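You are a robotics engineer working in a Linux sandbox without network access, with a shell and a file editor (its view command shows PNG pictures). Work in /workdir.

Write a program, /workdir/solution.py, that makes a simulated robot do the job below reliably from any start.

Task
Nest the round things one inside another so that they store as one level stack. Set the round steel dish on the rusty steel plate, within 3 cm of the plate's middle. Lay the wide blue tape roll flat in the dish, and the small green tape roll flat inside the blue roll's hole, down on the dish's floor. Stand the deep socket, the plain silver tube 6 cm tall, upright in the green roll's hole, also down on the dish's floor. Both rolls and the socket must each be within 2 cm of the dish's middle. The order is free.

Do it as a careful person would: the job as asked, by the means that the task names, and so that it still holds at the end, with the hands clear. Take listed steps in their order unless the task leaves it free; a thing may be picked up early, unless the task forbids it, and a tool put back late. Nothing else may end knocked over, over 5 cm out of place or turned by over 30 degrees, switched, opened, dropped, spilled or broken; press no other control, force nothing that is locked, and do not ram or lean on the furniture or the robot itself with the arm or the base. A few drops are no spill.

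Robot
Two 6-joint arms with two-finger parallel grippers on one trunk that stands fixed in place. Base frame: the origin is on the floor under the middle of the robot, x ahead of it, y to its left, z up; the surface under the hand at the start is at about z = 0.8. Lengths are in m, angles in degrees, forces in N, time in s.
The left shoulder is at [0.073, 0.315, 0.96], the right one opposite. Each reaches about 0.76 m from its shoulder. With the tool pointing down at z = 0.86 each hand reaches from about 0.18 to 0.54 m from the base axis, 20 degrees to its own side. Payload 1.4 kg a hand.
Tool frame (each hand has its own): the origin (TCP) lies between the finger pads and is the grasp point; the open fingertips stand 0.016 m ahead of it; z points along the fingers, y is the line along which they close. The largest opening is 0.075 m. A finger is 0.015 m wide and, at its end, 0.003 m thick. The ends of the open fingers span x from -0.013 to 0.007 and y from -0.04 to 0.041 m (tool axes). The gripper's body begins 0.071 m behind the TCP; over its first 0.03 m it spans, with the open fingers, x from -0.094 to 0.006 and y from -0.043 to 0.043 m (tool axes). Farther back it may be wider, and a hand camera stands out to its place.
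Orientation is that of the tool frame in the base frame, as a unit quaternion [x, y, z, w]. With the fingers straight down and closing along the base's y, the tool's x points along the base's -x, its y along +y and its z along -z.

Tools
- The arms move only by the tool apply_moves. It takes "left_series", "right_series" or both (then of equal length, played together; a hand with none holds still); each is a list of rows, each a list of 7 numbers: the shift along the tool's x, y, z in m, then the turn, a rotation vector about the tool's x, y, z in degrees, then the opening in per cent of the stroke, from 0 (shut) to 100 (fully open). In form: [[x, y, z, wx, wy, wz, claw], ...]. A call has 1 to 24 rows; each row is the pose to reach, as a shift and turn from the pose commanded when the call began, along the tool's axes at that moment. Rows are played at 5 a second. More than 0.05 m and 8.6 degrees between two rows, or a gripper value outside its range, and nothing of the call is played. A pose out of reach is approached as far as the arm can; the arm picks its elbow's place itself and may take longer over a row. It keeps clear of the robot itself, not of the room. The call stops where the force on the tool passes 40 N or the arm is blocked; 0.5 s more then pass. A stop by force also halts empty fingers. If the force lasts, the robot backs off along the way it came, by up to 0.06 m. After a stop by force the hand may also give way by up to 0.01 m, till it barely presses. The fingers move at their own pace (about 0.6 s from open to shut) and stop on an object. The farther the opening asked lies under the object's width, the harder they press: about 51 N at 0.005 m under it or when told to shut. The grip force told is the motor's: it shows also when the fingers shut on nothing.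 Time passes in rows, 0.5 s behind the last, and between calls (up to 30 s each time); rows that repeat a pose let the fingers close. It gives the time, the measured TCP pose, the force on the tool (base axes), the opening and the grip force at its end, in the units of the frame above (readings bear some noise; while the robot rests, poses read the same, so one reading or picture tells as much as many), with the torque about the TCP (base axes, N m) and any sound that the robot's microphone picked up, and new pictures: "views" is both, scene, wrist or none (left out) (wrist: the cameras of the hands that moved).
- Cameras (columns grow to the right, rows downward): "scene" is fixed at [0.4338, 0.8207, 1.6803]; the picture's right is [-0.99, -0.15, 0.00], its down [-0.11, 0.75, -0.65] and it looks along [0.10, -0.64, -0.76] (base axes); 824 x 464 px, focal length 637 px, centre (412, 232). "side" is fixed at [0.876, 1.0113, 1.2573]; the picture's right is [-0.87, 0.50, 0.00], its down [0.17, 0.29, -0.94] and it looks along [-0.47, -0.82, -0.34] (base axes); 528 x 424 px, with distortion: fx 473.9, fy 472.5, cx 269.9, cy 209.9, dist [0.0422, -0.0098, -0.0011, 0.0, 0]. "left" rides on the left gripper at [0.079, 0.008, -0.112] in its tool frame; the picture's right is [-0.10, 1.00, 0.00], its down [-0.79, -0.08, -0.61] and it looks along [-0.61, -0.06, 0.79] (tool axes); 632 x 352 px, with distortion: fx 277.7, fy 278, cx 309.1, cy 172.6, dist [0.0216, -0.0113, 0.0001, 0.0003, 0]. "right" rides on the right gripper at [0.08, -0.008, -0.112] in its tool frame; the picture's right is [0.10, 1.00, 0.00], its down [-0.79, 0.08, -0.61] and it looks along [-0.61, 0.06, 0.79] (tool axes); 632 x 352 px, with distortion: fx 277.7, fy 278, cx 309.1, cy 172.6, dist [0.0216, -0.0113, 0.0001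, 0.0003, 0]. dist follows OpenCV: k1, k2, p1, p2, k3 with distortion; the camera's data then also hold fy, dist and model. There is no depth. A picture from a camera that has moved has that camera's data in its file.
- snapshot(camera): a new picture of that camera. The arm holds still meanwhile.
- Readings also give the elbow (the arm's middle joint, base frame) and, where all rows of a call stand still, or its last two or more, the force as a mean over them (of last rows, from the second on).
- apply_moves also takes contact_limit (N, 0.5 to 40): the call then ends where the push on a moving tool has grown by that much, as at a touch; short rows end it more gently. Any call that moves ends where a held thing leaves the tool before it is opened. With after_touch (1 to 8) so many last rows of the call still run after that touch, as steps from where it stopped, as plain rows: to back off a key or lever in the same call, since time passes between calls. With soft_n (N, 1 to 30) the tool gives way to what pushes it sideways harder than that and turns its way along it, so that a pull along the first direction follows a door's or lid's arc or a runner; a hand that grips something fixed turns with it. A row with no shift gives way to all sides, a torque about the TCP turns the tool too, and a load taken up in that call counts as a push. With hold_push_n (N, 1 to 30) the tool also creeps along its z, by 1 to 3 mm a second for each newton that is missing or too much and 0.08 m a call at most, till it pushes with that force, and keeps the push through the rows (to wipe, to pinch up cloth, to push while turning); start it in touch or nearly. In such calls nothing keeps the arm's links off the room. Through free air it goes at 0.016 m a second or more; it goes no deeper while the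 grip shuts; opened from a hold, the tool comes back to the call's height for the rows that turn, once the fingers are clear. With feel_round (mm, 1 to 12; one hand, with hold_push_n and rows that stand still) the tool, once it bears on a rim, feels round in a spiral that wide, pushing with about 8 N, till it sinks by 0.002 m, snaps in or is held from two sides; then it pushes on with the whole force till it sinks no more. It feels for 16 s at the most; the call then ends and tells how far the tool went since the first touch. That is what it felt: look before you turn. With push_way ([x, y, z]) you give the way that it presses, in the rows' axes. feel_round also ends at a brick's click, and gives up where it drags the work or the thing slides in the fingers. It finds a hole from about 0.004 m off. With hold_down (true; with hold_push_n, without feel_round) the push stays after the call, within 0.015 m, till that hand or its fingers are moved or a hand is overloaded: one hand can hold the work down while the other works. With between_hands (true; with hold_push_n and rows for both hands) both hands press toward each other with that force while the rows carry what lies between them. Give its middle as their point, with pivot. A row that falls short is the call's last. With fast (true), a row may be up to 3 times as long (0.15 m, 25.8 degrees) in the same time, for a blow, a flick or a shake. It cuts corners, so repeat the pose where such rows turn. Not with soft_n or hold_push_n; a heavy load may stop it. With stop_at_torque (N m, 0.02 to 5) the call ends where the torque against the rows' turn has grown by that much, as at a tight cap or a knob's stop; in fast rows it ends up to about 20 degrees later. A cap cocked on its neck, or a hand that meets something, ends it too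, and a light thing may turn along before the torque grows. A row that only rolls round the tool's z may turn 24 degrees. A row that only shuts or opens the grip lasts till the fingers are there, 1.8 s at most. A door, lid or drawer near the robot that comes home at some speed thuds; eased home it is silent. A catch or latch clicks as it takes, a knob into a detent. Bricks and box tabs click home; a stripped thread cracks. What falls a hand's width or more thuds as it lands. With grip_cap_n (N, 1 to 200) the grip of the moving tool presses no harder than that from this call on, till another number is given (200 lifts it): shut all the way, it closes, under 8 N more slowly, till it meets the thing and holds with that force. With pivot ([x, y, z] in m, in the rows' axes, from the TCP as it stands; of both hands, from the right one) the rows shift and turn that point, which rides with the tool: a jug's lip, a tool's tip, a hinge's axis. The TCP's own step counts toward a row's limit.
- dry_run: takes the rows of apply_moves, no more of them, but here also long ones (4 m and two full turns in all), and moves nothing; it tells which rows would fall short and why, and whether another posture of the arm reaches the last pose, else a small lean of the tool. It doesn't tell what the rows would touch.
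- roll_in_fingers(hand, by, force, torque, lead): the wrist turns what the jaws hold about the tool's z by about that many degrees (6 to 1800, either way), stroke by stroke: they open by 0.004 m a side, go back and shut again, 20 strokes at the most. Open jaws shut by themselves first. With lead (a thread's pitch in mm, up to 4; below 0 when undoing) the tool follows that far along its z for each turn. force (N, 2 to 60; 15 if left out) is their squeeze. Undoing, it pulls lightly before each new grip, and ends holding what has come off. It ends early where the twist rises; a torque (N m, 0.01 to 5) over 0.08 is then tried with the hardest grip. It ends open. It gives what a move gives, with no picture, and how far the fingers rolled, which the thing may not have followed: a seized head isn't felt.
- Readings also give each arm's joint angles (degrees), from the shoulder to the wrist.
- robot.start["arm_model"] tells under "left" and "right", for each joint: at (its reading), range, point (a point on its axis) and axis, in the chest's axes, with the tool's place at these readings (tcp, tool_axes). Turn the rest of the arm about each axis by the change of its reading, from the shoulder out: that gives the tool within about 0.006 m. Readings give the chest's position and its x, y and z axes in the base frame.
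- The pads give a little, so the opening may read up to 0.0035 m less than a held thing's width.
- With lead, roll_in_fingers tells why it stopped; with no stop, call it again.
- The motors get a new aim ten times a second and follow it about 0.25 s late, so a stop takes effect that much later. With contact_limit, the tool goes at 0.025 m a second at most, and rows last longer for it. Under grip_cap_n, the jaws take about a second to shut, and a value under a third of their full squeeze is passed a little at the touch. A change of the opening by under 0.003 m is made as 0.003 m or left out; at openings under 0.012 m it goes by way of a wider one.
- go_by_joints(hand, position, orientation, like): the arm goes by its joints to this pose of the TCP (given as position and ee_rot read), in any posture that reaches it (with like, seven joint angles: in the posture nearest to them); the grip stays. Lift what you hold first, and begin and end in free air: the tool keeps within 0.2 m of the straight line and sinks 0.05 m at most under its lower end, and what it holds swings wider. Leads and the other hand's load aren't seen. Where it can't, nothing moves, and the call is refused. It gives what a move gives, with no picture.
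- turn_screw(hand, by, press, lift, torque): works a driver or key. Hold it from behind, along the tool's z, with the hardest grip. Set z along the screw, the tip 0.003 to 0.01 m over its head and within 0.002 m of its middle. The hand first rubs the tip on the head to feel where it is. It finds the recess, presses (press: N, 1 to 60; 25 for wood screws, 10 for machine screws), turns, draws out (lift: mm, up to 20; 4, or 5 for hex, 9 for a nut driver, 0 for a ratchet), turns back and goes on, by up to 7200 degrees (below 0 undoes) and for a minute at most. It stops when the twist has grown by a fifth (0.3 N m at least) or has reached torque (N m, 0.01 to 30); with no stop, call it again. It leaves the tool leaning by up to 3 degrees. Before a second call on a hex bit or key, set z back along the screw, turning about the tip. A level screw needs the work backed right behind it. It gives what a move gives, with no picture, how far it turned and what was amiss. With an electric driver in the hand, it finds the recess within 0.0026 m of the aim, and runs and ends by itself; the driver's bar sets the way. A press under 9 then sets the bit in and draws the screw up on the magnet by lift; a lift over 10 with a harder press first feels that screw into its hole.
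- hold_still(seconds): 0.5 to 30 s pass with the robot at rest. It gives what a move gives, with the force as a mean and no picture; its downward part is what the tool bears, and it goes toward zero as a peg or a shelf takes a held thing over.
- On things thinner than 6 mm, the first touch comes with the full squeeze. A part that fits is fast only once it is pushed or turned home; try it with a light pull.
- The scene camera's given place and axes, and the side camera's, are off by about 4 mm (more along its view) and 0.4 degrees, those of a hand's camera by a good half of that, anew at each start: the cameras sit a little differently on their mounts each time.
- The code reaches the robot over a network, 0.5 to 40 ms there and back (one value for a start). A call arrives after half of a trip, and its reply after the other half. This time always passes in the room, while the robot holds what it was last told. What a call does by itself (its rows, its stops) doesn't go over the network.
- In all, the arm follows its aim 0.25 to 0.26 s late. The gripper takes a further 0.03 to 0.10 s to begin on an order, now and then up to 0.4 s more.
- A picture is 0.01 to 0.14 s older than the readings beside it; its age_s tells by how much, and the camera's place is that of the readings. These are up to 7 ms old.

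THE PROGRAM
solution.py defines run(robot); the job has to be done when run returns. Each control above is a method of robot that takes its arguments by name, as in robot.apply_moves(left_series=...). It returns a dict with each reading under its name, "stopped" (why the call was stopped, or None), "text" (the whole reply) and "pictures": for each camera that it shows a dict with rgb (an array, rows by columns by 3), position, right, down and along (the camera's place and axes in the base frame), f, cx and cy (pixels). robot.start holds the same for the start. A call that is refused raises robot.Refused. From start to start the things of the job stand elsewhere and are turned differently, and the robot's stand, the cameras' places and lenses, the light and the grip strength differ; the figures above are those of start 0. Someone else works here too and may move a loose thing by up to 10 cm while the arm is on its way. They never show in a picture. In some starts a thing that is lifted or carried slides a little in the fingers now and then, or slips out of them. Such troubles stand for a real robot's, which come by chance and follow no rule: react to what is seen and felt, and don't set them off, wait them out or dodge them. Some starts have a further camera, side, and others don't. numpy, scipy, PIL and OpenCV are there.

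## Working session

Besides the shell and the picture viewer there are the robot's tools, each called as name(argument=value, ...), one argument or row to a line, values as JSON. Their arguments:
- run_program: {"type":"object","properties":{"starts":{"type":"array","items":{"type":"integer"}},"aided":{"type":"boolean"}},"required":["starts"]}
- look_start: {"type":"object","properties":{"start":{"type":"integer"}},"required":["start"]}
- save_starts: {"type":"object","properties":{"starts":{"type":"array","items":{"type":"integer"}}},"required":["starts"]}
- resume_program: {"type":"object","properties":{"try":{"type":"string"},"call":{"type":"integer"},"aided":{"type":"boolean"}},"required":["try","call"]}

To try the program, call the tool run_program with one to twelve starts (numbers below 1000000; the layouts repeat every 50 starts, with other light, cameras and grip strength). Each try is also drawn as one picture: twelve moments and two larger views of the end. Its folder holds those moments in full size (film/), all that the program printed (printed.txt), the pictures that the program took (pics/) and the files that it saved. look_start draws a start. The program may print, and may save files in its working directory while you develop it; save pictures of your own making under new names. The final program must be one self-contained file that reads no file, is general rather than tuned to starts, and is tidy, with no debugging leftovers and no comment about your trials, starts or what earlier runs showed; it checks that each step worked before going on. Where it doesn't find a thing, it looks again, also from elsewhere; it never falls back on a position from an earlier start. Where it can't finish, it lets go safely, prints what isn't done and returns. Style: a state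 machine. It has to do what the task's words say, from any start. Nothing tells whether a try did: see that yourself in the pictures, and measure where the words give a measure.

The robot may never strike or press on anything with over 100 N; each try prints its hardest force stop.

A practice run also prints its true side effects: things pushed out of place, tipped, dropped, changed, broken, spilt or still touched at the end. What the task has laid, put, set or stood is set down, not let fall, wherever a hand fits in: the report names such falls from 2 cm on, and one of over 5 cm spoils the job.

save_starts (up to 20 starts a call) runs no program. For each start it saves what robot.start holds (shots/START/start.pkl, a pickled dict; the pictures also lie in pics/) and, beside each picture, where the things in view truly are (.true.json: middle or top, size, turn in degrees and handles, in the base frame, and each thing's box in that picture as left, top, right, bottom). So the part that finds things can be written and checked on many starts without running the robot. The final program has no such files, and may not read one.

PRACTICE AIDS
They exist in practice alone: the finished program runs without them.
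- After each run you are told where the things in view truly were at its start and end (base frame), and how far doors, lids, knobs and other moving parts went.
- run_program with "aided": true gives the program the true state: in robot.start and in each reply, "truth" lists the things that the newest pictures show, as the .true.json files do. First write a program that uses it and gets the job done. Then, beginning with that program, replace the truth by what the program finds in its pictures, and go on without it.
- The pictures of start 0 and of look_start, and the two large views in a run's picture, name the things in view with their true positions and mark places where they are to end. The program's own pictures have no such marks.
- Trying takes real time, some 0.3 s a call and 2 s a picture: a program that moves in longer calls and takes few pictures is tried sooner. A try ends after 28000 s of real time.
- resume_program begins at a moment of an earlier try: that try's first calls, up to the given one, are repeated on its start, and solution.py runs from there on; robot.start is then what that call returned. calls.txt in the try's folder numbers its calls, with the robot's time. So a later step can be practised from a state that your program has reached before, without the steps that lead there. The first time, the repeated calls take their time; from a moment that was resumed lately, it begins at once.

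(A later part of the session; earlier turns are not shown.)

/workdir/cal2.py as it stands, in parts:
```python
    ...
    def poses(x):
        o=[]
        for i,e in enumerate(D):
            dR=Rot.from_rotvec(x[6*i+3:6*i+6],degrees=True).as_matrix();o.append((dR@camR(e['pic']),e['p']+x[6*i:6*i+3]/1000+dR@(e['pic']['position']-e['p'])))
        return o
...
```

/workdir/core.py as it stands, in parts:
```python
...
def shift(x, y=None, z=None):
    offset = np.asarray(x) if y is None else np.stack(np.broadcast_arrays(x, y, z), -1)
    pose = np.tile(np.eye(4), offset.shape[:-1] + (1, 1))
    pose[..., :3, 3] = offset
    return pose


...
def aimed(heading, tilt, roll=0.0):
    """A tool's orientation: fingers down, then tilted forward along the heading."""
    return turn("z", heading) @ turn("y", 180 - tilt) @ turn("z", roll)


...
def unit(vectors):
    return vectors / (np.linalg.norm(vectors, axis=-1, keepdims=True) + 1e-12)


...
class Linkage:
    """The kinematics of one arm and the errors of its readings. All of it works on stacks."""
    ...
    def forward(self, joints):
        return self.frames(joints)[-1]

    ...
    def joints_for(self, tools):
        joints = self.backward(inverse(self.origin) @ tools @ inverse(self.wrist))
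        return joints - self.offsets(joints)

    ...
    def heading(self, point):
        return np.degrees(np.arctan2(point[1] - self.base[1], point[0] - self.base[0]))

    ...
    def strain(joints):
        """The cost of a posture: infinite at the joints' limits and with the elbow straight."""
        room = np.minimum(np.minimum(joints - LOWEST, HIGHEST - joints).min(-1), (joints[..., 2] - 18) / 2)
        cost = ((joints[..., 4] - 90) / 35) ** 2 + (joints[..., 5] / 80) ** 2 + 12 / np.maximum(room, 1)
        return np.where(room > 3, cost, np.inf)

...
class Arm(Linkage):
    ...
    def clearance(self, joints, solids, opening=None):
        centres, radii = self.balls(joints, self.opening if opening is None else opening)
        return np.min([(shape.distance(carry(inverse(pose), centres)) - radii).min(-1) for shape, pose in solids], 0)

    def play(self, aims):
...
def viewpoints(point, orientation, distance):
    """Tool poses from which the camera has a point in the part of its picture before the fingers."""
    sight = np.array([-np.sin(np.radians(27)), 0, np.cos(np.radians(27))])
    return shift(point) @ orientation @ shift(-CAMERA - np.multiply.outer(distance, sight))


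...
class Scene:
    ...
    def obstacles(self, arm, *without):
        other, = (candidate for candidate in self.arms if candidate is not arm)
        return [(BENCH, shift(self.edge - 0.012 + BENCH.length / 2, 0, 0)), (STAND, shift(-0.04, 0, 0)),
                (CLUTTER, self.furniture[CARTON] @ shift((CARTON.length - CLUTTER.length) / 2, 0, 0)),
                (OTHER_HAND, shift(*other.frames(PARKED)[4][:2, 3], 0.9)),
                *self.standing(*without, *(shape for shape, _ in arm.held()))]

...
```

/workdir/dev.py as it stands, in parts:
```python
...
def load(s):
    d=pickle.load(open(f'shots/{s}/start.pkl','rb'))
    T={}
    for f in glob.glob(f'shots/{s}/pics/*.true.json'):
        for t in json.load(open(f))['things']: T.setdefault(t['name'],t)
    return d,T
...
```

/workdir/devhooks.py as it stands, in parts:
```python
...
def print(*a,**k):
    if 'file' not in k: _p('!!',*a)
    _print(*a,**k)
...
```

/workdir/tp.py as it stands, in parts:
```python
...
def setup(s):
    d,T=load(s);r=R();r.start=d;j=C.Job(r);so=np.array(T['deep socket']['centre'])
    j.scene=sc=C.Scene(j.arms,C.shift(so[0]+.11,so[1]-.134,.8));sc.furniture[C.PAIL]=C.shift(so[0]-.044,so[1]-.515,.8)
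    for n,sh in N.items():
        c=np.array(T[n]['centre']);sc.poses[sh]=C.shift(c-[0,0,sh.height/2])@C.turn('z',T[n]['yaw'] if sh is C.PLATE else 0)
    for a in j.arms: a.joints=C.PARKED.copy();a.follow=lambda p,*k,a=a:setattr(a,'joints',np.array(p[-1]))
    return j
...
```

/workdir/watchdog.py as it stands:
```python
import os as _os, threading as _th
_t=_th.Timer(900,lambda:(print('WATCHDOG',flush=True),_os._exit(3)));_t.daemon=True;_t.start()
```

```bash
cd /workdir && cat > t3.py <<'E'
from tp import *
seen=set()
for s in range(40):
    j=setup(s);sc=j.scene;key=tuple(np.round(sc.poses[C.SOCKET][:2,3],2))
    if key in seen: continue
    seen.add(key);pail=sc.furniture[C.PAIL];o=[]
    for arm,middle in ((j.arms[1],-.12),(j.arms[0],.2)):
        sc.furniture[C.PAIL]=C.shift(0.09*C.unit((arm.base-pail[:3,3])*[1,1,0]))@pail if arm.sign>0 else pail
        for x, y, swing, tl in ((0.15, 0.14, 0, 10), (0.15, 0.06, -40, 0), (0.17, 0.06, -35, 30), (0.18, 0.02, 0, 35),(0.17, 0, 35, 30), (0.15, 0, 40, 0), (0.15, -0.04, 0, 0), (0.15, -0.14, 0, 15)):
            r=''
            for back in (0,.04,.08):
                point=np.array([sc.edge+x-back/2,middle-arm.sign*(y-back),.8]);q=arm.joints_for(C.viewpoints(point,C.aimed(arm.heading(point)-arm.sign*swing,tl),.25))
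                if not np.isfinite(arm.strain(q)): r+='J%d'%(1+np.minimum(q-C.LOWEST,C.HIGHEST-q).argmin());continue
                ob=sc.obstacles(arm);c=[arm.clearance(q,[x],.075) for x in ob]
                if min(c)>.03: r+='+';break
                r+=ob[np.argmin(c)][0].name.split()[-1][:2]
            o.append(r)
        o.append('|')
    print(s,key,*o)
E
python3 t3.py | sed 's/np.float64//g'; python3 - <<'E'
import pickle,numpy as np,core as C
np.set_printoptions(precision=1,suppress=True,linewidth=200)
P,_=pickle.load(open('/workdir/runs/016_start69/play.pkl','rb'))
for p in P:
    if 244<=p['n']<=245: print(p['n'],p['side'],len(p['aims']),'q0',p['q0'],'aim',p['aims'][-1],'q1',p['q1'],C.Linkage('right').forward(p['aims'][-1])[:3,3]*1000)
E
```

```text
0 ((0.77), (0.06)) papa+ J4J4J4 papa+ + + J4J4J4 J4J4J4 + | + J4+ didi+ + + J4J4+ J4J4J4 + |
1 ((0.72), (0.06)) papa+ pa+ papa+ + + + J4J4J4 + | + + dididi dididi didi+ + + + |
2 ((0.67), (0.06)) papa+ pa+ papa+ + + + + + | + + + + + + + + |
3 ((0.72), (0.12)) papapa pa+ papapa pa+ + + J4J4J4 + | + + dididi di+ + + + + |
5 ((0.72), (0.02)) pa+ + pa+ + + + J4J4J4 + | + + dididi dididi di+ + + + |
6 ((0.67), (0.16)) papapa papa+ papapa papa+ + pa+ + + | + + di+ + + + + + |
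10 ((0.62), (0.12)) papapa pa+ papapa pastst ststst pa+ + + | + + didi+ ststst ststst + + + |
22 ((0.62), (0.06)) papa+ pa+ papa+ ststst ststst + + + | + + + ststst ststst + + + |
39 ((0.67), (0.12)) papapa pa+ papapa pa+ + pa+ + + | + + dididi di+ + + + + |
244 right 23 q0 [-30.3 -18.2 119.8  58.   90.2  -0.3] aim [  0.6 -22.7 104.   73.1  97.8 -23.7] q1 [-25.9 -52.4 131.5  80.9  92.3   3.8] [ 277.5 -337.8 1069.4]
245 right 3 q0 [-25.9 -52.4 131.5  80.9  92.3   3.8] aim [  0.6 -22.7 104.   73.1  97.8 -23.7] q1 [-25.7 -52.4 131.5  80.9  92.3   3.9] [ 277.5 -337.8 1069.4]
```

```bash
cd /workdir && ls && wc -l src/* && cat build.sh
```

```text
__pycache__
br.sh
build.sh
cal1.py
cal2.py
cal3.py
core.py
cs1.py
cs10.py
cs11.py
cs12.py
cs13.py
cs14.py
cs15.py
cs16.py
cs2.py
cs3.py
cs4.py
cs5.py
cs6.py
cs7.py
cs8.py
cs9.py
dev.py
devhooks.py
e1.py
e2.py
ed.py
explib.py
fitk.py
fv.py
inj_data.py
kin.py
lg.sh
log.pkl
ly.py
ly2.py
mock.py
mont.py
parse4.py
pics
rf.py
rf2.py
rf3.py
rf4.py
rf5.py
runs
shots
solution.py
src
src_ctx2
start0
t1.py
t2.py
t3.py
t4.py
t5.py
t6.py
t7.py
t8.py
tab.py
tp.py
tp2.py
v
watchdog.py
x_caldata.py
zh.py
zs.py
  269 src/a_geo.py
  342 src/b_vision.py
  257 src/c_arm.py
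   75 src/d_plan.py
  198 src/e_scene.py
  474 src/f_job.py
 1615 total
#!/bin/bash
# ./build.sh [extra dev file]
cd /workdir; cat src/*.py > core.py
if [ -n "$1" ]; then cat core.py watchdog.py "$@" > solution.py; else cp core.py solution.py; fi
python3 -m py_compile solution.py
```

```bash
cd /workdir && cat src/a_geo.py src/b_vision.py
```

```text
"""Nests a steel dish, two tape rolls and a deep socket on a rusty plate.

Each hand first calibrates its pose readings against the grain of the table.
A state machine then takes one thing at a time through find, grasp, place and
check, in the order dish, green roll, blue roll, socket. Things are measured by
fitting their outlines to the pictures, on the table as well as in the fingers.

Poses are 4 x 4 matrices in the base frame, lengths are in metres and angles in
degrees. The origin of a thing is the middle of its underside.
"""
import itertools
from dataclasses import dataclass, replace
from enum import Enum, auto

import cv2
import numpy as np
from scipy.spatial.transform import Rotation

TABLE = 0.8
UP = np.array([0.0, 0.0, 1.0])


# ---------------------------------------------------------------- poses

def shift(x, y=None, z=None):
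    offset = np.asarray(x) if y is None else np.stack(np.broadcast_arrays(x, y, z), -1)
    pose = np.tile(np.eye(4), offset.shape[:-1] + (1, 1))
    pose[..., :3, 3] = offset
    return pose


def turn(axis, degrees):
    c, s = np.cos(np.radians(degrees)), np.sin(np.radians(degrees))
    i, j = {"x": (1, 2), "y": (2, 0), "z": (0, 1)}[axis]
    pose = np.tile(np.eye(4), np.shape(degrees) + (1, 1))
    pose[..., i, i], pose[..., i, j], pose[..., j, i], pose[..., j, j] = c, -s, s, c
    return pose


def inverse(pose):
    return np.linalg.inv(pose)


def carry(pose, points):
    """Points moved by a pose, or by each pose of a stack."""
    offset = pose[:3, 3] if pose.ndim == 2 else pose[..., None, :3, 3]
    return np.asarray(points) @ np.swapaxes(pose[..., :3, :3], -1, -2) + offset


def nudge(step, about=np.zeros(3)):
    """The motion by step (a shift and a rotation vector) about a point."""
    pose = shift(about + step[:3])
    pose[:3, :3] = Rotation.from_rotvec(step[3:], degrees=True).as_matrix()
    return pose @ shift(-about)


def difference(pose, origin):
    """The step that takes origin to pose, in base axes."""
    rotation = Rotation.from_matrix(pose[:3, :3] @ origin[:3, :3].T)
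    return np.r_[pose[:3, 3] - origin[:3, 3], rotation.as_rotvec(degrees=True)]


def raised(pose, height):
    return shift(0, 0, height) @ pose


def aimed(heading, tilt, roll=0.0):
    """A tool's orientation: fingers down, then tilted forward along the heading."""
    return turn("z", heading) @ turn("y", 180 - tilt) @ turn("z", roll)


def slope(pose):
    return np.degrees(np.arccos(min(1.0, abs(pose[2, 2]))))


def apart(a, b):
    return np.linalg.norm(a[:2, 3] - b[:2, 3])


def unit(vectors):
    return vectors / (np.linalg.norm(vectors, axis=-1, keepdims=True) + 1e-12)


def grid(*axes):
    """All combinations of some values, as one flat array for each axis."""
    return [axis.ravel() for axis in np.meshgrid(*axes)]


# ---------------------------------------------------------------- shapes

@dataclass
class Edge:
    """Points on an outline, with its direction and the way out of the thing."""
    points: np.ndarray
    along: np.ndarray
    outward: np.ndarray
    channel: str
    weight: float    # low for an edge that is often not to be seen


def circle(radius, z, channel, count, sense=1, keep=None, weight=1.0):
    angles = np.linspace(0, 2 * np.pi, count, endpoint=False)
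    radial = np.c_[np.cos(angles), np.sin(angles), np.zeros(count)]
    if keep:
        radial = radial[keep(radial)]
    return Edge(radial * radius + z * UP, np.cross(UP, radial), sense * radial, channel, weight)


def line(start, end, outward, channel, count, weight=1.0):
    start, end = np.asarray(start, float), np.asarray(end, float)
    points = start + np.linspace(0.06, 0.94, count)[:, None] * (end - start)
    return Edge(points, np.tile(unit(end - start), (count, 1)), np.tile(outward, (count, 1)), channel, weight)


def clip_rays(points, eye, axis, low, high):
    """The span of each ray from a point (0) to the eye (1) that lies in a slab."""
    run = eye[axis] - points[..., axis]
    run = np.where(np.abs(run) < 1e-9, 1e-9, run)
    a, b = (low - points[..., axis]) / run, (high - points[..., axis]) / run
    return np.maximum(np.minimum(a, b), 0), np.minimum(np.maximum(a, b), 1)


@dataclass(frozen=True)
class Round:
    """An upright tube."""
    name: str
    outer: float
    inner: float
    height: float

    @property
    def reach(self):
        return self.outer + 0.02

    def distance(self, points):
        gaps = np.stack([np.hypot(points[..., 0], points[..., 1]) - self.outer,
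                         np.abs(points[..., 2] - self.height / 2) - self.height / 2])
        return np.linalg.norm(np.maximum(gaps, 0), axis=0) + np.minimum(gaps.max(0), 0)

    def hides(self, points, eye, grow):
        first, last = clip_rays(points, eye, 2, -grow, self.height + grow)
        start, run = points[..., :2], eye[:2] - points[..., :2]
        nearest = np.clip(-(start * run).sum(-1) / ((run * run).sum(-1) + 1e-12), first, last)
        least, *ends = (np.linalg.norm(start + t[..., None] * run, axis=-1) for t in (nearest, first, last))
        return (first < last) & (least < self.outer + grow) & (np.maximum(*ends) > self.inner - grow)

    def skin(self):
        return np.vstack([circle(self.outer, z, "", 16).points for z in (0, self.height)])


@dataclass(frozen=True)
class Roll(Round):
    core: float
    colour: str

    def outline(self, eye):
        face = self.height if eye[2] > self.height / 2 else 0.0
        return [circle(self.core, face, self.colour, 56, sense=-1),
                circle(self.outer, face, self.colour, 72, keep=lambda n: n @ eye < self.outer),
                circle(self.outer, self.height - face, self.colour, 36, keep=lambda n: n @ eye > 1.1 * self.outer)]


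@dataclass(frozen=True)
class Dish(Round):
    floor: float
    floor_radius: float

    def hides(self, points, eye, grow):
        base = Round("", (self.outer + self.floor_radius) / 2, -1.0, self.floor - 0.004)
        return super().hides(points, eye, grow) | base.hides(points, eye, grow)

    def outline(self, eye):
        return [circle(self.outer - 0.0006, self.height, "any", 96),
                circle(self.floor_radius, self.floor, "any", 48, weight=0.3)]


class Socket(Round):
    """Its flanks mirror what lies behind them; its bright top round the dark bore is what shows best."""

    def outline(self, eye):
        edges = [circle(self.outer, self.height, "any", 32), circle(self.outer, 0.0, "any", 24, weight=0.5)]
        if eye[2] - self.height > 0.3 * np.linalg.norm(eye[:2]):
            edges.append(circle(self.inner, self.height, "dark", 32))
        spread = np.arccos(min(1.0, self.outer / np.linalg.norm(eye[:2])))
        for angle in np.arctan2(eye[1], eye[0]) + np.array([-spread, spread]):
            radial = np.array([np.cos(angle), np.sin(angle), 0])
            edges.append(line(radial * self.outer, radial * self.outer + self.height * UP, radial, "any", 20, 0.3))
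        return edges


@dataclass(frozen=True)
class Block:
    name: str
    length: float
    width: float
    height: float

    @property
    def reach(self):
        return np.hypot(self.length, self.width) / 2

    def bounds(self):
        return np.array([[-self.length, -self.width, 0], [self.length, self.width, 2 * self.height]]) / 2

    def distance(self, points):
        low, high = self.bounds()
        gaps = np.maximum(low - points, points - high)
        return np.linalg.norm(np.maximum(gaps, 0), axis=-1) + np.minimum(gaps.max(-1), 0)

    def hides(self, points, eye, grow):
        low, high = self.bounds()
        spans = np.array([clip_rays(points, eye, k, low[k] - grow, high[k] + grow) for k in range(3)])
        return spans[:, 0].max(0) < spans[:, 1].min(0)

    def outline(self, eye):
        corners = np.array([[1, 1, 0], [-1, 1, 0], [-1, -1, 0], [1, -1, 0]]) * (self.bounds()[1] - 0.0006)
        edges = []
        for a, b in zip(corners, np.roll(corners, -1, axis=0)):
            outward = unit(a + b)
            level = 0 if (eye - a) @ outward > 0 else self.height
            edges.append(line(a + level * UP, b + level * UP, outward, "any", 28))
        return edges


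PLATE = Block("rusty plate", 0.17, 0.11, 0.012)
DISH = Dish("steel dish", 0.075, 0.072, 0.042, floor=0.014, floor_radius=0.063)
BLUE = Roll("blue roll", 0.056, 0.038, 0.025, core=0.041, colour="blue")
GREEN = Roll("green roll", 0.031, 0.0175, 0.019, core=0.0205, colour="green")
SOCKET = Socket("socket", 0.0125, 0.0095, 0.06)
CARTON = Block("cardboard box", 0.38, 0.315, 0.21)
CLUTTER = Block("tall things in the box", 0.25, 0.315, 0.36)
PLANK = Block("plank", 0.21, 0.9, 0.04)
BENCH = Block("bench", 1.0, 3.0, TABLE)
STAND = Block("robot's stand", 0.4, 1.0, 0.93)
PAIL = Round("red pail", 0.155, 0.0, 0.37)


class Fingers:
    """The gripper's fingers at an opening, in the tool frame."""
    height = 0.0

    def __init__(self, width):
        self.width = width

    def edges(self, side):
        """The outer and the inner edge of a finger as its camera sees them, tip first."""
        thickness = np.array([0.0034, 0.0053, 0.0073, 0.0127, 0.0236])
        outer = np.c_[[0.0057] * 5, side * (self.width / 2 + thickness), [0.0132, 0.0027, -0.0093, -0.0233, -0.0493]]
        inner = np.c_[[-0.0076, -0.0145, -0.0256, -0.0394], [side * (self.width / 2 + 0.0005)] * 4,
                      [0.0137, 0.0067, -0.0093, -0.0313]]
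        return outer, inner

    def outline(self, eye):
        return [line(a, b, [0, side * sense, 0], "dark", 10) for side in (-1, 1)
                for edge, sense in zip(self.edges(side), (1, -1)) for a, b in zip(edge, edge[1:])]

    def hides(self, points, eye, grow):
        return np.zeros(len(points), bool)

    def balls(self):
        """Rows of x, y, z and a radius that stand for the whole hand, with a margin where it is bulky."""
        rows = [(0.089, 0, -0.12, 0.022), (0.05, 0, -0.122, 0.016), (-0.106, 0, -0.175, 0.05),
                (-0.044, 0, -0.12, 0.04), (-0.044, 0, -0.167, 0.045)]
        for side in (-1, 1):
            outer, inner = self.edges(side)
            rows += [(0.006, side * (self.width / 2 + 0.003), 0.016, 0)]
            rows += [(*point, 0) for point in np.vstack([outer, inner])]
            rows += [(x, side * (self.width / 2 + 0.024), -0.068, 0.02) for x in (-0.008, -0.044, -0.08)]
        return np.array(rows)


# ---------------------------------------------------------------- pictures

class View:
    """A picture, its camera and the pixels that the hand leaves free."""

    def __init__(self, picture, correction=np.eye(4)):
        self.picture = picture
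        pose = shift(picture["position"])
        pose[:3, :3] = Rotation.from_matrix(np.c_[picture["right"], picture["down"], picture["along"]]).as_matrix()
        self.pose = correction @ pose
        self.rgb = cv2.GaussianBlur(picture["rgb"].astype(np.float32), (0, 0), 0.7)
        self.free = np.zeros(self.rgb.shape[:2], np.float32)
        self.free[3:-3, 3:-3] = 1
        self.channels = {}

    @property
    def eye(self):
        return self.pose[:3, 3]

    def project(self, points):
        local = (points - self.eye) @ self.pose[:3, :3]
        x, y = np.moveaxis(np.clip(local[..., :2] / np.maximum(local[..., 2:], 1e-4), -1.6, 1.6), -1, 0)
        k1, k2, p1, p2, k3 = self.picture.get("dist", np.zeros(5))
        r2 = np.minimum(x * x + y * y, 2.5)
        gain = 1 + r2 * (k1 + r2 * (k2 + r2 * k3))
        x, y = x * gain + 2 * p1 * x * y + p2 * (r2 + 2 * x * x), y * gain + 2 * p2 * x * y + p1 * (r2 + 2 * y * y)
        f, fy = self.picture["f"], self.picture.get("fy", self.picture["f"])
        pixels = np.stack([f * x + self.picture["cx"], fy * y + self.picture["cy"]], -1)
        return np.where(local[..., 2:] > 0.01, pixels, -100.0)

    def mask_hand(self, tool, width):
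        parts = [np.array([[0.007, y, z] for y in (-0.08, 0.08) for z in (-0.06, -0.1)])]
        for side in (-1, 1):
            outer, inner = Fingers(width).edges(side)
            parts += [np.vstack([outer[k:k + 2], inner[k:k + 2]]) for k in range(4)]
            parts.append(np.vstack([outer[4], inner[3], outer[4] - 0.015 * UP, [-0.09, side * width / 2, -0.06]]))
        hand = np.zeros(self.free.shape, np.uint8)
        for part in parts:
            cv2.fillConvexPoly(hand, cv2.convexHull(self.project(carry(tool, part)).astype(np.int32)), 1)
        self.free[cv2.dilate(hand, np.ones((9, 9), np.uint8)) > 0] = 0

    def channel(self, name):
        if name not in self.channels:
            r, g, b = np.moveaxis(self.rgb, -1, 0)
            total = r + g + b + 40
            self.channels[name] = {
                "blue": lambda: (b - r) / 60,
                "green": lambda: (g - r) / 30,
                "dim": lambda: -0.5 * np.log(total),
                "dark": lambda: -3 * total / cv2.GaussianBlur(total, (0, 0), 6),
                "any": lambda: np.dstack([-self.channel("dark") / 1.5, 8 * (r - b) / total]),
                "is blue": lambda: np.clip(10 * (b - np.maximum(r, g)) / total - 0.4, 0, 1),
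                "is green": lambda: np.clip(12 * (g - np.maximum(r, b)) / total - 0.1, 0, 1),
                "is red": lambda: np.clip(6 * (r - 2 * g + b) / total - 0.9, 0, 1),
                "is rust": lambda: np.clip(14 * (r - 2 * g + b) / total - 0.7, 0, 1),
                "is grey": lambda: np.clip(1 - 5 * np.abs(r - b) / total, 0, 1),
            }[name]()
        return self.channels[name]

    def sample(self, image, pixels):
        grid = pixels.astype(np.float32).reshape(len(pixels), -1, 2)
        values = cv2.remap(image, grid, None, cv2.INTER_LINEAR)
        return values.reshape(pixels.shape[:-1] + image.shape[2:])

    def sees(self, points, solids, grow=0.002):
        if not len(points):
            return np.zeros(0, bool)
        visible = self.sample(self.free, self.project(points)) > 0.99
        for shape, pose in solids:
            back = inverse(pose)
            visible &= ~shape.hides(carry(back, points), carry(back, self.eye), grow)
        return visible


class Plan:
    """A view redrawn as seen from straight above, for things at one height."""

    def __init__(self, view, area, z, step, solids):
        (x0, x1), (y0, y1) = area
        x, y = np.meshgrid(np.arange(x0, x1, step), np.arange(y0, y1, step))
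        self.view, self.step = view, step
        self.points = np.dstack([x, y, np.full_like(x, z)])
        self.pixels = view.project(self.points)
        self.seen = (view.sees(self.points, solids) & (view.eye[2] > z + 0.02)).astype(np.float32)

    def image(self, channel):
        return self.view.sample(self.view.channel(channel), self.pixels)

    def offsets(self, reach):
        ticks = self.step * np.arange(-int(reach / self.step), int(reach / self.step) + 1)
        return np.meshgrid(ticks, ticks)

    def mean(self, image, stencil, least=0.35):
        """The mean under the stencil at each place; low where too little of it is seen."""
        def total(values):
            return cv2.filter2D(values.astype(np.float32), -1, kernel, borderType=cv2.BORDER_CONSTANT)
        kernel = (stencil / np.abs(stencil).sum()).astype(np.float32)
        summed = total(image * self.seen)
        kernel = np.abs(kernel)
        return summed / np.maximum(total(self.seen), least)

    def ring(self, channel, inner, outer):
        radius = np.hypot(*self.offsets(outer))
        return self.mean(self.image(channel), (radius >= inner) & (radius <= outer))

    def edge(self, normals, stencil):
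        """How well edges with these normals (as angles) lie under the stencil."""
        image = cv2.GaussianBlur(self.image("any"), (0, 0), 1)
        gx, gy = (cv2.Sobel(image, -1, *order, scale=0.125) for order in ((1, 0), (0, 1)))
        power = (gx * gx + gy * gy).sum(-1) + 0.01
        straight, slanted = (gx * gx - gy * gy).sum(-1) / power, 2 * (gx * gy).sum(-1) / power
        parts = ((straight, stencil * np.cos(2 * normals)), (slanted, stencil * np.sin(2 * normals)))
        return sum(self.mean(image, part, 0.6) * np.abs(part).sum() for image, part in parts) / stencil.sum()

    def round_edge(self, radius):
        x, y = self.offsets(radius + 2 * self.step)
        return self.edge(np.arctan2(y, x), np.abs(np.hypot(x, y) - radius) < self.step)

    def oblong(self, length, width, heading):
        """Stencils of an oblong: its inside, its border, the border's normals and its surroundings."""
        x, y = self.offsets(np.hypot(length, width) / 2 + 0.015)
        angle = np.radians(heading)
        u = np.abs(x * np.cos(angle) + y * np.sin(angle)) - length / 2
        v = np.abs(y * np.cos(angle) - x * np.sin(angle)) - width / 2
        gap = np.maximum(u, v)
        return gap < 0, np.abs(gap) < self.step, angle + (v > u) * np.pi / 2, (gap > 0.003) & (gap < 0.015)

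    def oblongs(self, length, width, image):
        """How well an oblong with more of the image than round it fits at each place, and at what heading."""
        scores = []
        for heading in range(0, 180, 6):
            inside, border, normals, around = self.oblong(length, width, heading)
            scores.append(self.edge(normals, border) + self.mean(image, inside, 0.01) - self.mean(image, around, 0.01))
        return np.max(scores, 0), 6 * np.argmax(scores, 0)

    def peaks(self, score, least, count=2):
        score = score.copy()
        for _ in range(count):
            index = np.unravel_index(score.argmax(), score.shape)
            if score[index] < least:
                return
            yield float(score[index]), index
            score[np.linalg.norm(self.points - self.points[index], axis=-1) < 0.03] = -1


# ---------------------------------------------------------------- fitting outlines

SLIDING = np.diag([0.03, 0.03, 0, 0, 0, 10])
RESTING = np.diag([0.03, 0.03, 0.002, 0.8, 0.8, 10])
SEATED = np.diag([0.004, 0.004, 0.0007, 0.5, 0.5, 5])
LOOSE = np.diag([0.008, 0.008, 0.008, 10, 10, 5])


@dataclass
class Fit:
    pose: np.ndarray
    share: float    # of the visible outline that lies on edges of the picture
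    shown: float    # of the outline that is visible
    strayed: float  # from the guess, in units of the spread


def find_edges(view, pixels, normals, channel, span):
    """The offset along each normal to the best edge, and whether there is one."""
    steps = np.arange(-span - 1, span + 1.1, 0.5)
    across = normals[:, ::-1] * [1, -1]
    spots = pixels[:, None] + steps[:, None] * normals[:, None]
    profile = sum(view.sample(view.channel(channel), spots + k * across[:, None]) for k in (-1.2, 0, 1.2)) / 3
    drop = profile[:, :-2] - profile[:, 2:]
    strength = np.linalg.norm(drop, axis=-1) if drop.ndim == 3 else drop
    left, middle, right = strength[:, :-2], strength[:, 1:-1], strength[:, 2:]
    valid = (middle >= left) & (middle > right) & (middle > 0.1)
    valid &= view.sample(view.free, spots[:, 2:-2]) > 0.99
    if channel in ("blue", "green"):
        valid &= view.sample(view.channel("is " + channel), spots[:, 2:-2] - 2 * normals[:, None]) > 0.01
    merit = valid * np.sqrt(np.abs(middle)) * np.exp(-0.5 * (steps[2:-2] / (0.8 * span)) ** 2)
    best = np.arange(len(pixels)), merit.argmax(1)
    fine = 0.25 * (right - left)[best] / np.maximum((2 * middle - left - right)[best], 1e-6)
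    return steps[2:-2][best[1]] + np.clip(fine, -0.25, 0.25), valid[best]


def refine(slopes, offsets, state, scales):
    """The change of a state (in units of its spread) that best explains offsets with outliers among them."""
    change = np.zeros(len(state))
    for scale in scales:
        weight = 0.5 / (1 + ((offsets - slopes @ change) / scale) ** 2) ** 2
        change = np.linalg.solve(slopes.T @ (slopes * weight[:, None]) + np.eye(len(state)),
                                 slopes.T @ (weight * offsets) - state)
    return change


def fit(shape, guess, view, solids, spread, spans=(12, 8, 5, 3, 3, 2), about=None, start=np.zeros(6)):
    """Moves a shape from the guess, by about spread at most, till its outline matches the view."""
    middle = carry(guess, [0, 0, shape.height / 2]) if about is None else about
    state, share, shown = start.copy(), 0.0, 0.0
    for span in spans:
        pose = nudge(spread @ state, middle) @ guess
        probes = np.array([nudge(spread @ (state + delta), middle) @ guess for delta in 1e-3 * np.eye(6)])
        slopes, offsets, matched, visible, total = [np.zeros((0, 6))], [np.zeros(0)], 0, 0, 0
        for edge in shape.outline(carry(inverse(pose), view.eye)):
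            points = carry(pose, edge.points)
            keep = view.sees(points, solids) & view.sees(points, [(shape, pose)], -0.001)
            visible, total = visible + edge.weight * keep.sum(), total + edge.weight * len(keep)
            if keep.any():
                local = edge.points[keep]
                pixels, ahead, outside = (view.project(carry(pose, local + 1e-4 * way))
                                          for way in (0, edge.along[keep], edge.outward[keep]))
                normals = unit(ahead - pixels)[:, ::-1] * [1, -1]
                normals *= np.where(((outside - pixels) * normals).sum(1) < 0, -1, 1)[:, None]
                offset, found = find_edges(view, pixels, normals, edge.channel, span)
                moved = ((view.project(carry(probes, local)) - pixels) * normals).sum(-1)
                slopes.append(1e3 * moved.T[found])
                offsets.append(offset[found])
                matched += edge.weight * (np.abs(offset[found]) < 1.3).sum()
        slopes, offsets = np.vstack(slopes), np.concatenate(offsets)
        share, shown = matched / max(visible, 16), visible / total
        state += refine(slopes, offsets, state, span * np.array([0.7, 0.5, 0.35, 0.35]))
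    return Fit(nudge(spread @ state, middle) @ guess, share, shown, np.abs(state).max())


def fit_resting(shape, guess, view, solids):
    """Slides a shape onto its outline, and only then lets it rise or lean a little."""
    slid = fit(shape, guess, view, solids, SLIDING, (12, 8, 5))
    return fit(shape, slid.pose, view, solids, RESTING, (3, 3, 2))


def fit_widely(shape, guess, view, solids, spread, about=None):
    """The best of fits that begin all round the guess and end within three times the spread of it."""
    best = Fit(guess, 0.0, 0.0, 0.0)
    for start in [np.zeros(6), *np.random.default_rng(0).normal(size=(14, 6))]:
        if best.share < 0.85:
            found = fit(shape, guess, view, solids, spread, (16, 12, 9, 7, 5, 3, 3, 2), about, start)
            best = max(best, found, key=lambda entry: (entry.strayed < 3) * entry.share * entry.shown ** 0.3)
    return best


# ---------------------------------------------------------------- searching

def propose(shape, view, area, base, solids):
    """Likely poses, with their scores, of a shape that rests level at the height base."""
    step = 0.001 if shape is SOCKET else 0.002
    plan = Plan(view, area, base + shape.height, step, solids)
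    if not plan.seen.any():
        return []
    headings = np.zeros(plan.seen.shape)
    if shape is PLATE:
        score, headings = plan.oblongs(PLATE.length, PLATE.width, plan.image("dim") + plan.image("is grey"))
        score *= np.minimum(3 * plan.ring("is rust", 0, 0.04), 1)
    elif shape is DISH:
        grey = plan.ring("is grey", 0, 0.068) - plan.ring("is grey", 0.078, 0.092)
        score = plan.round_edge(DISH.outer - 0.001) + grey
    elif shape is SOCKET:
        score = (plan.round_edge(SOCKET.outer) + plan.round_edge(SOCKET.inner)) * plan.ring("is grey", 0, 0.012)
    else:
        colour = "is " + shape.colour
        score = plan.ring(colour, shape.core, shape.outer) - plan.ring(colour, 0, shape.inner)
    return [(value, shift(*plan.points[index][:2], base) @ turn("z", headings[index]))
            for value, index in plan.peaks(score, 0.3)]


def on_side(middle, heading):
    """The pose of the socket when it lies with its top along a heading."""
    return shift(middle) @ turn("z", heading) @ turn("y", 90) @ shift(0, 0, -SOCKET.height / 2)


def propose_lying(view, area, base, solids):
    """Likely poses, with their scores, of the socket when it has fallen over."""
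    plan = Plan(view, area, base + SOCKET.outer, 0.0015, solids)
    score, headings = plan.oblongs(SOCKET.height, 2 * SOCKET.outer, plan.image("is grey"))
    return [(value, on_side(plan.points[index], headings[index] + flip))
            for value, index in plan.peaks(score, 0.4) for flip in (0, 180)]


def find_carton(views):
    """The pose of the cardboard box, from its light rim round a dark inside."""
    area = (0.3, 1.3), (-0.6, 0.5)
    plans = [Plan(view, area, TABLE + CARTON.height, 0.003, []) for view in views]
    best = 0.0, None
    for heading in range(-12, 13, 3):
        score = 0
        for plan in plans:
            _, rim, normals, _ = plan.oblong(CARTON.length - 0.006, CARTON.width - 0.006, heading)
            _, within, _, _ = plan.oblong(CARTON.length - 0.03, CARTON.width - 0.03, heading)
            lit = 2 * plan.image("dim") + plan.image("is grey")
            size = (len(rim) - len(within)) // 2
            contrast = np.pad(within, size) / within.sum() - rim / rim.sum()
            score = score + plan.edge(normals, rim) + plan.mean(lit - np.median(lit[plan.seen > 0]), contrast, 0.6)
        for value, index in plans[0].peaks(score, best[0], 1):
            best = value, shift(*plans[0].points[index][:2], TABLE) @ turn("z", heading)
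    return best[1]


def find_pail(views, solids):
    """The pose of the red pail, from red just inside its silhouette and none just outside."""
    x, y = np.meshgrid(np.arange(0.4, 1.0, 0.008), np.arange(-0.8, 0.8, 0.008))
    feet = np.c_[x.ravel(), y.ravel(), np.full(x.size, TABLE)]
    feet = feet[np.min([shape.distance(carry(inverse(pose), feet)) for shape, pose in solids], 0) > 0.12]
    score = np.zeros(len(feet))
    for view in views:
        toward = (view.eye - feet) * [1, 1, 0]
        heading = np.arctan2(toward[:, 1], toward[:, 0])
        flank = np.arccos(np.minimum(0.135 / np.linalg.norm(toward, axis=1), 1))
        for height, part in [(0, part) for part in np.linspace(-0.8, 0.8, 13)] + list(itertools.product(
                np.linspace(0.02, 0.34, 9), (-1, 1))):
            radial = np.c_[np.cos(heading + part * flank), np.sin(heading + part * flank), 0 * flank]
            for gap in (0.008, 0.02):
                inside, outside = (feet + height * UP + (0.125 + 0.06 * height + way) * radial for way in (-gap, gap))
                red = [view.sample(view.channel("is red"), view.project(points)) for points in (inside, outside)]
                score += view.sees(inside, solids) * view.sees(outside, solids) * (red[0] - red[1])
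    return shift(feet[score.argmax()])


# ---------------------------------------------------------------- the grain of the bench

def grain(view, solids):
    """Marks in the wood: their places on the bench, as this view has them, and their descriptors."""
    x, y, _ = view.eye + view.pose[:3, 2] * min(0.3, (view.eye[2] - TABLE) / max(0.1, -view.pose[2, 2]))
    plan = Plan(view, ((x - 0.3, x + 0.25), (y - 0.3, y + 0.3)), TABLE, 0.0008, [])
    image = cv2.createCLAHE(3, (8, 8)).apply(view.sample(view.picture["rgb"][..., 1].copy(), plan.pixels))
    marks, descriptors = cv2.SIFT_create(2500, contrastThreshold=0.01, edgeThreshold=15).detectAndCompute(
        image, plan.seen.astype(np.uint8))
    if len(marks) < 12:
        return np.zeros((0, 3)), None
    places = plan.points[0, 0] + plan.step * np.array([(*mark.pt, 0) for mark in marks])
    clear = view.sees(places, solids, 0.02)
    return places[clear], descriptors[clear]


def match(first, second):
    """The places that two views give to a sample of the marks that both show."""
    (here, words), (there, others) = first, second
    if min(len(here), len(there)) >= 12:
        pairs = np.array([(here[best.queryIdx], there[best.trainIdx])
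                          for best, rival in cv2.BFMatcher().knnMatch(words, others, 2)
                          if best.distance < 0.8 * rival.distance]).reshape(-1, 2, 3)
        pairs = pairs[np.linalg.norm(pairs[:, 0] - pairs[:, 1], axis=1) < 0.05]
        if len(pairs) >= 12:
            _, agree = cv2.findHomography(pairs[:, 0, :2].copy(), pairs[:, 1, :2].copy(), cv2.RANSAC, 0.0012)
            if agree is not None and agree.sum() >= 12:
                return np.random.default_rng(0).permutation(pairs[agree[:, 0] > 0])[:16]
    return np.zeros((0, 2, 3))
```

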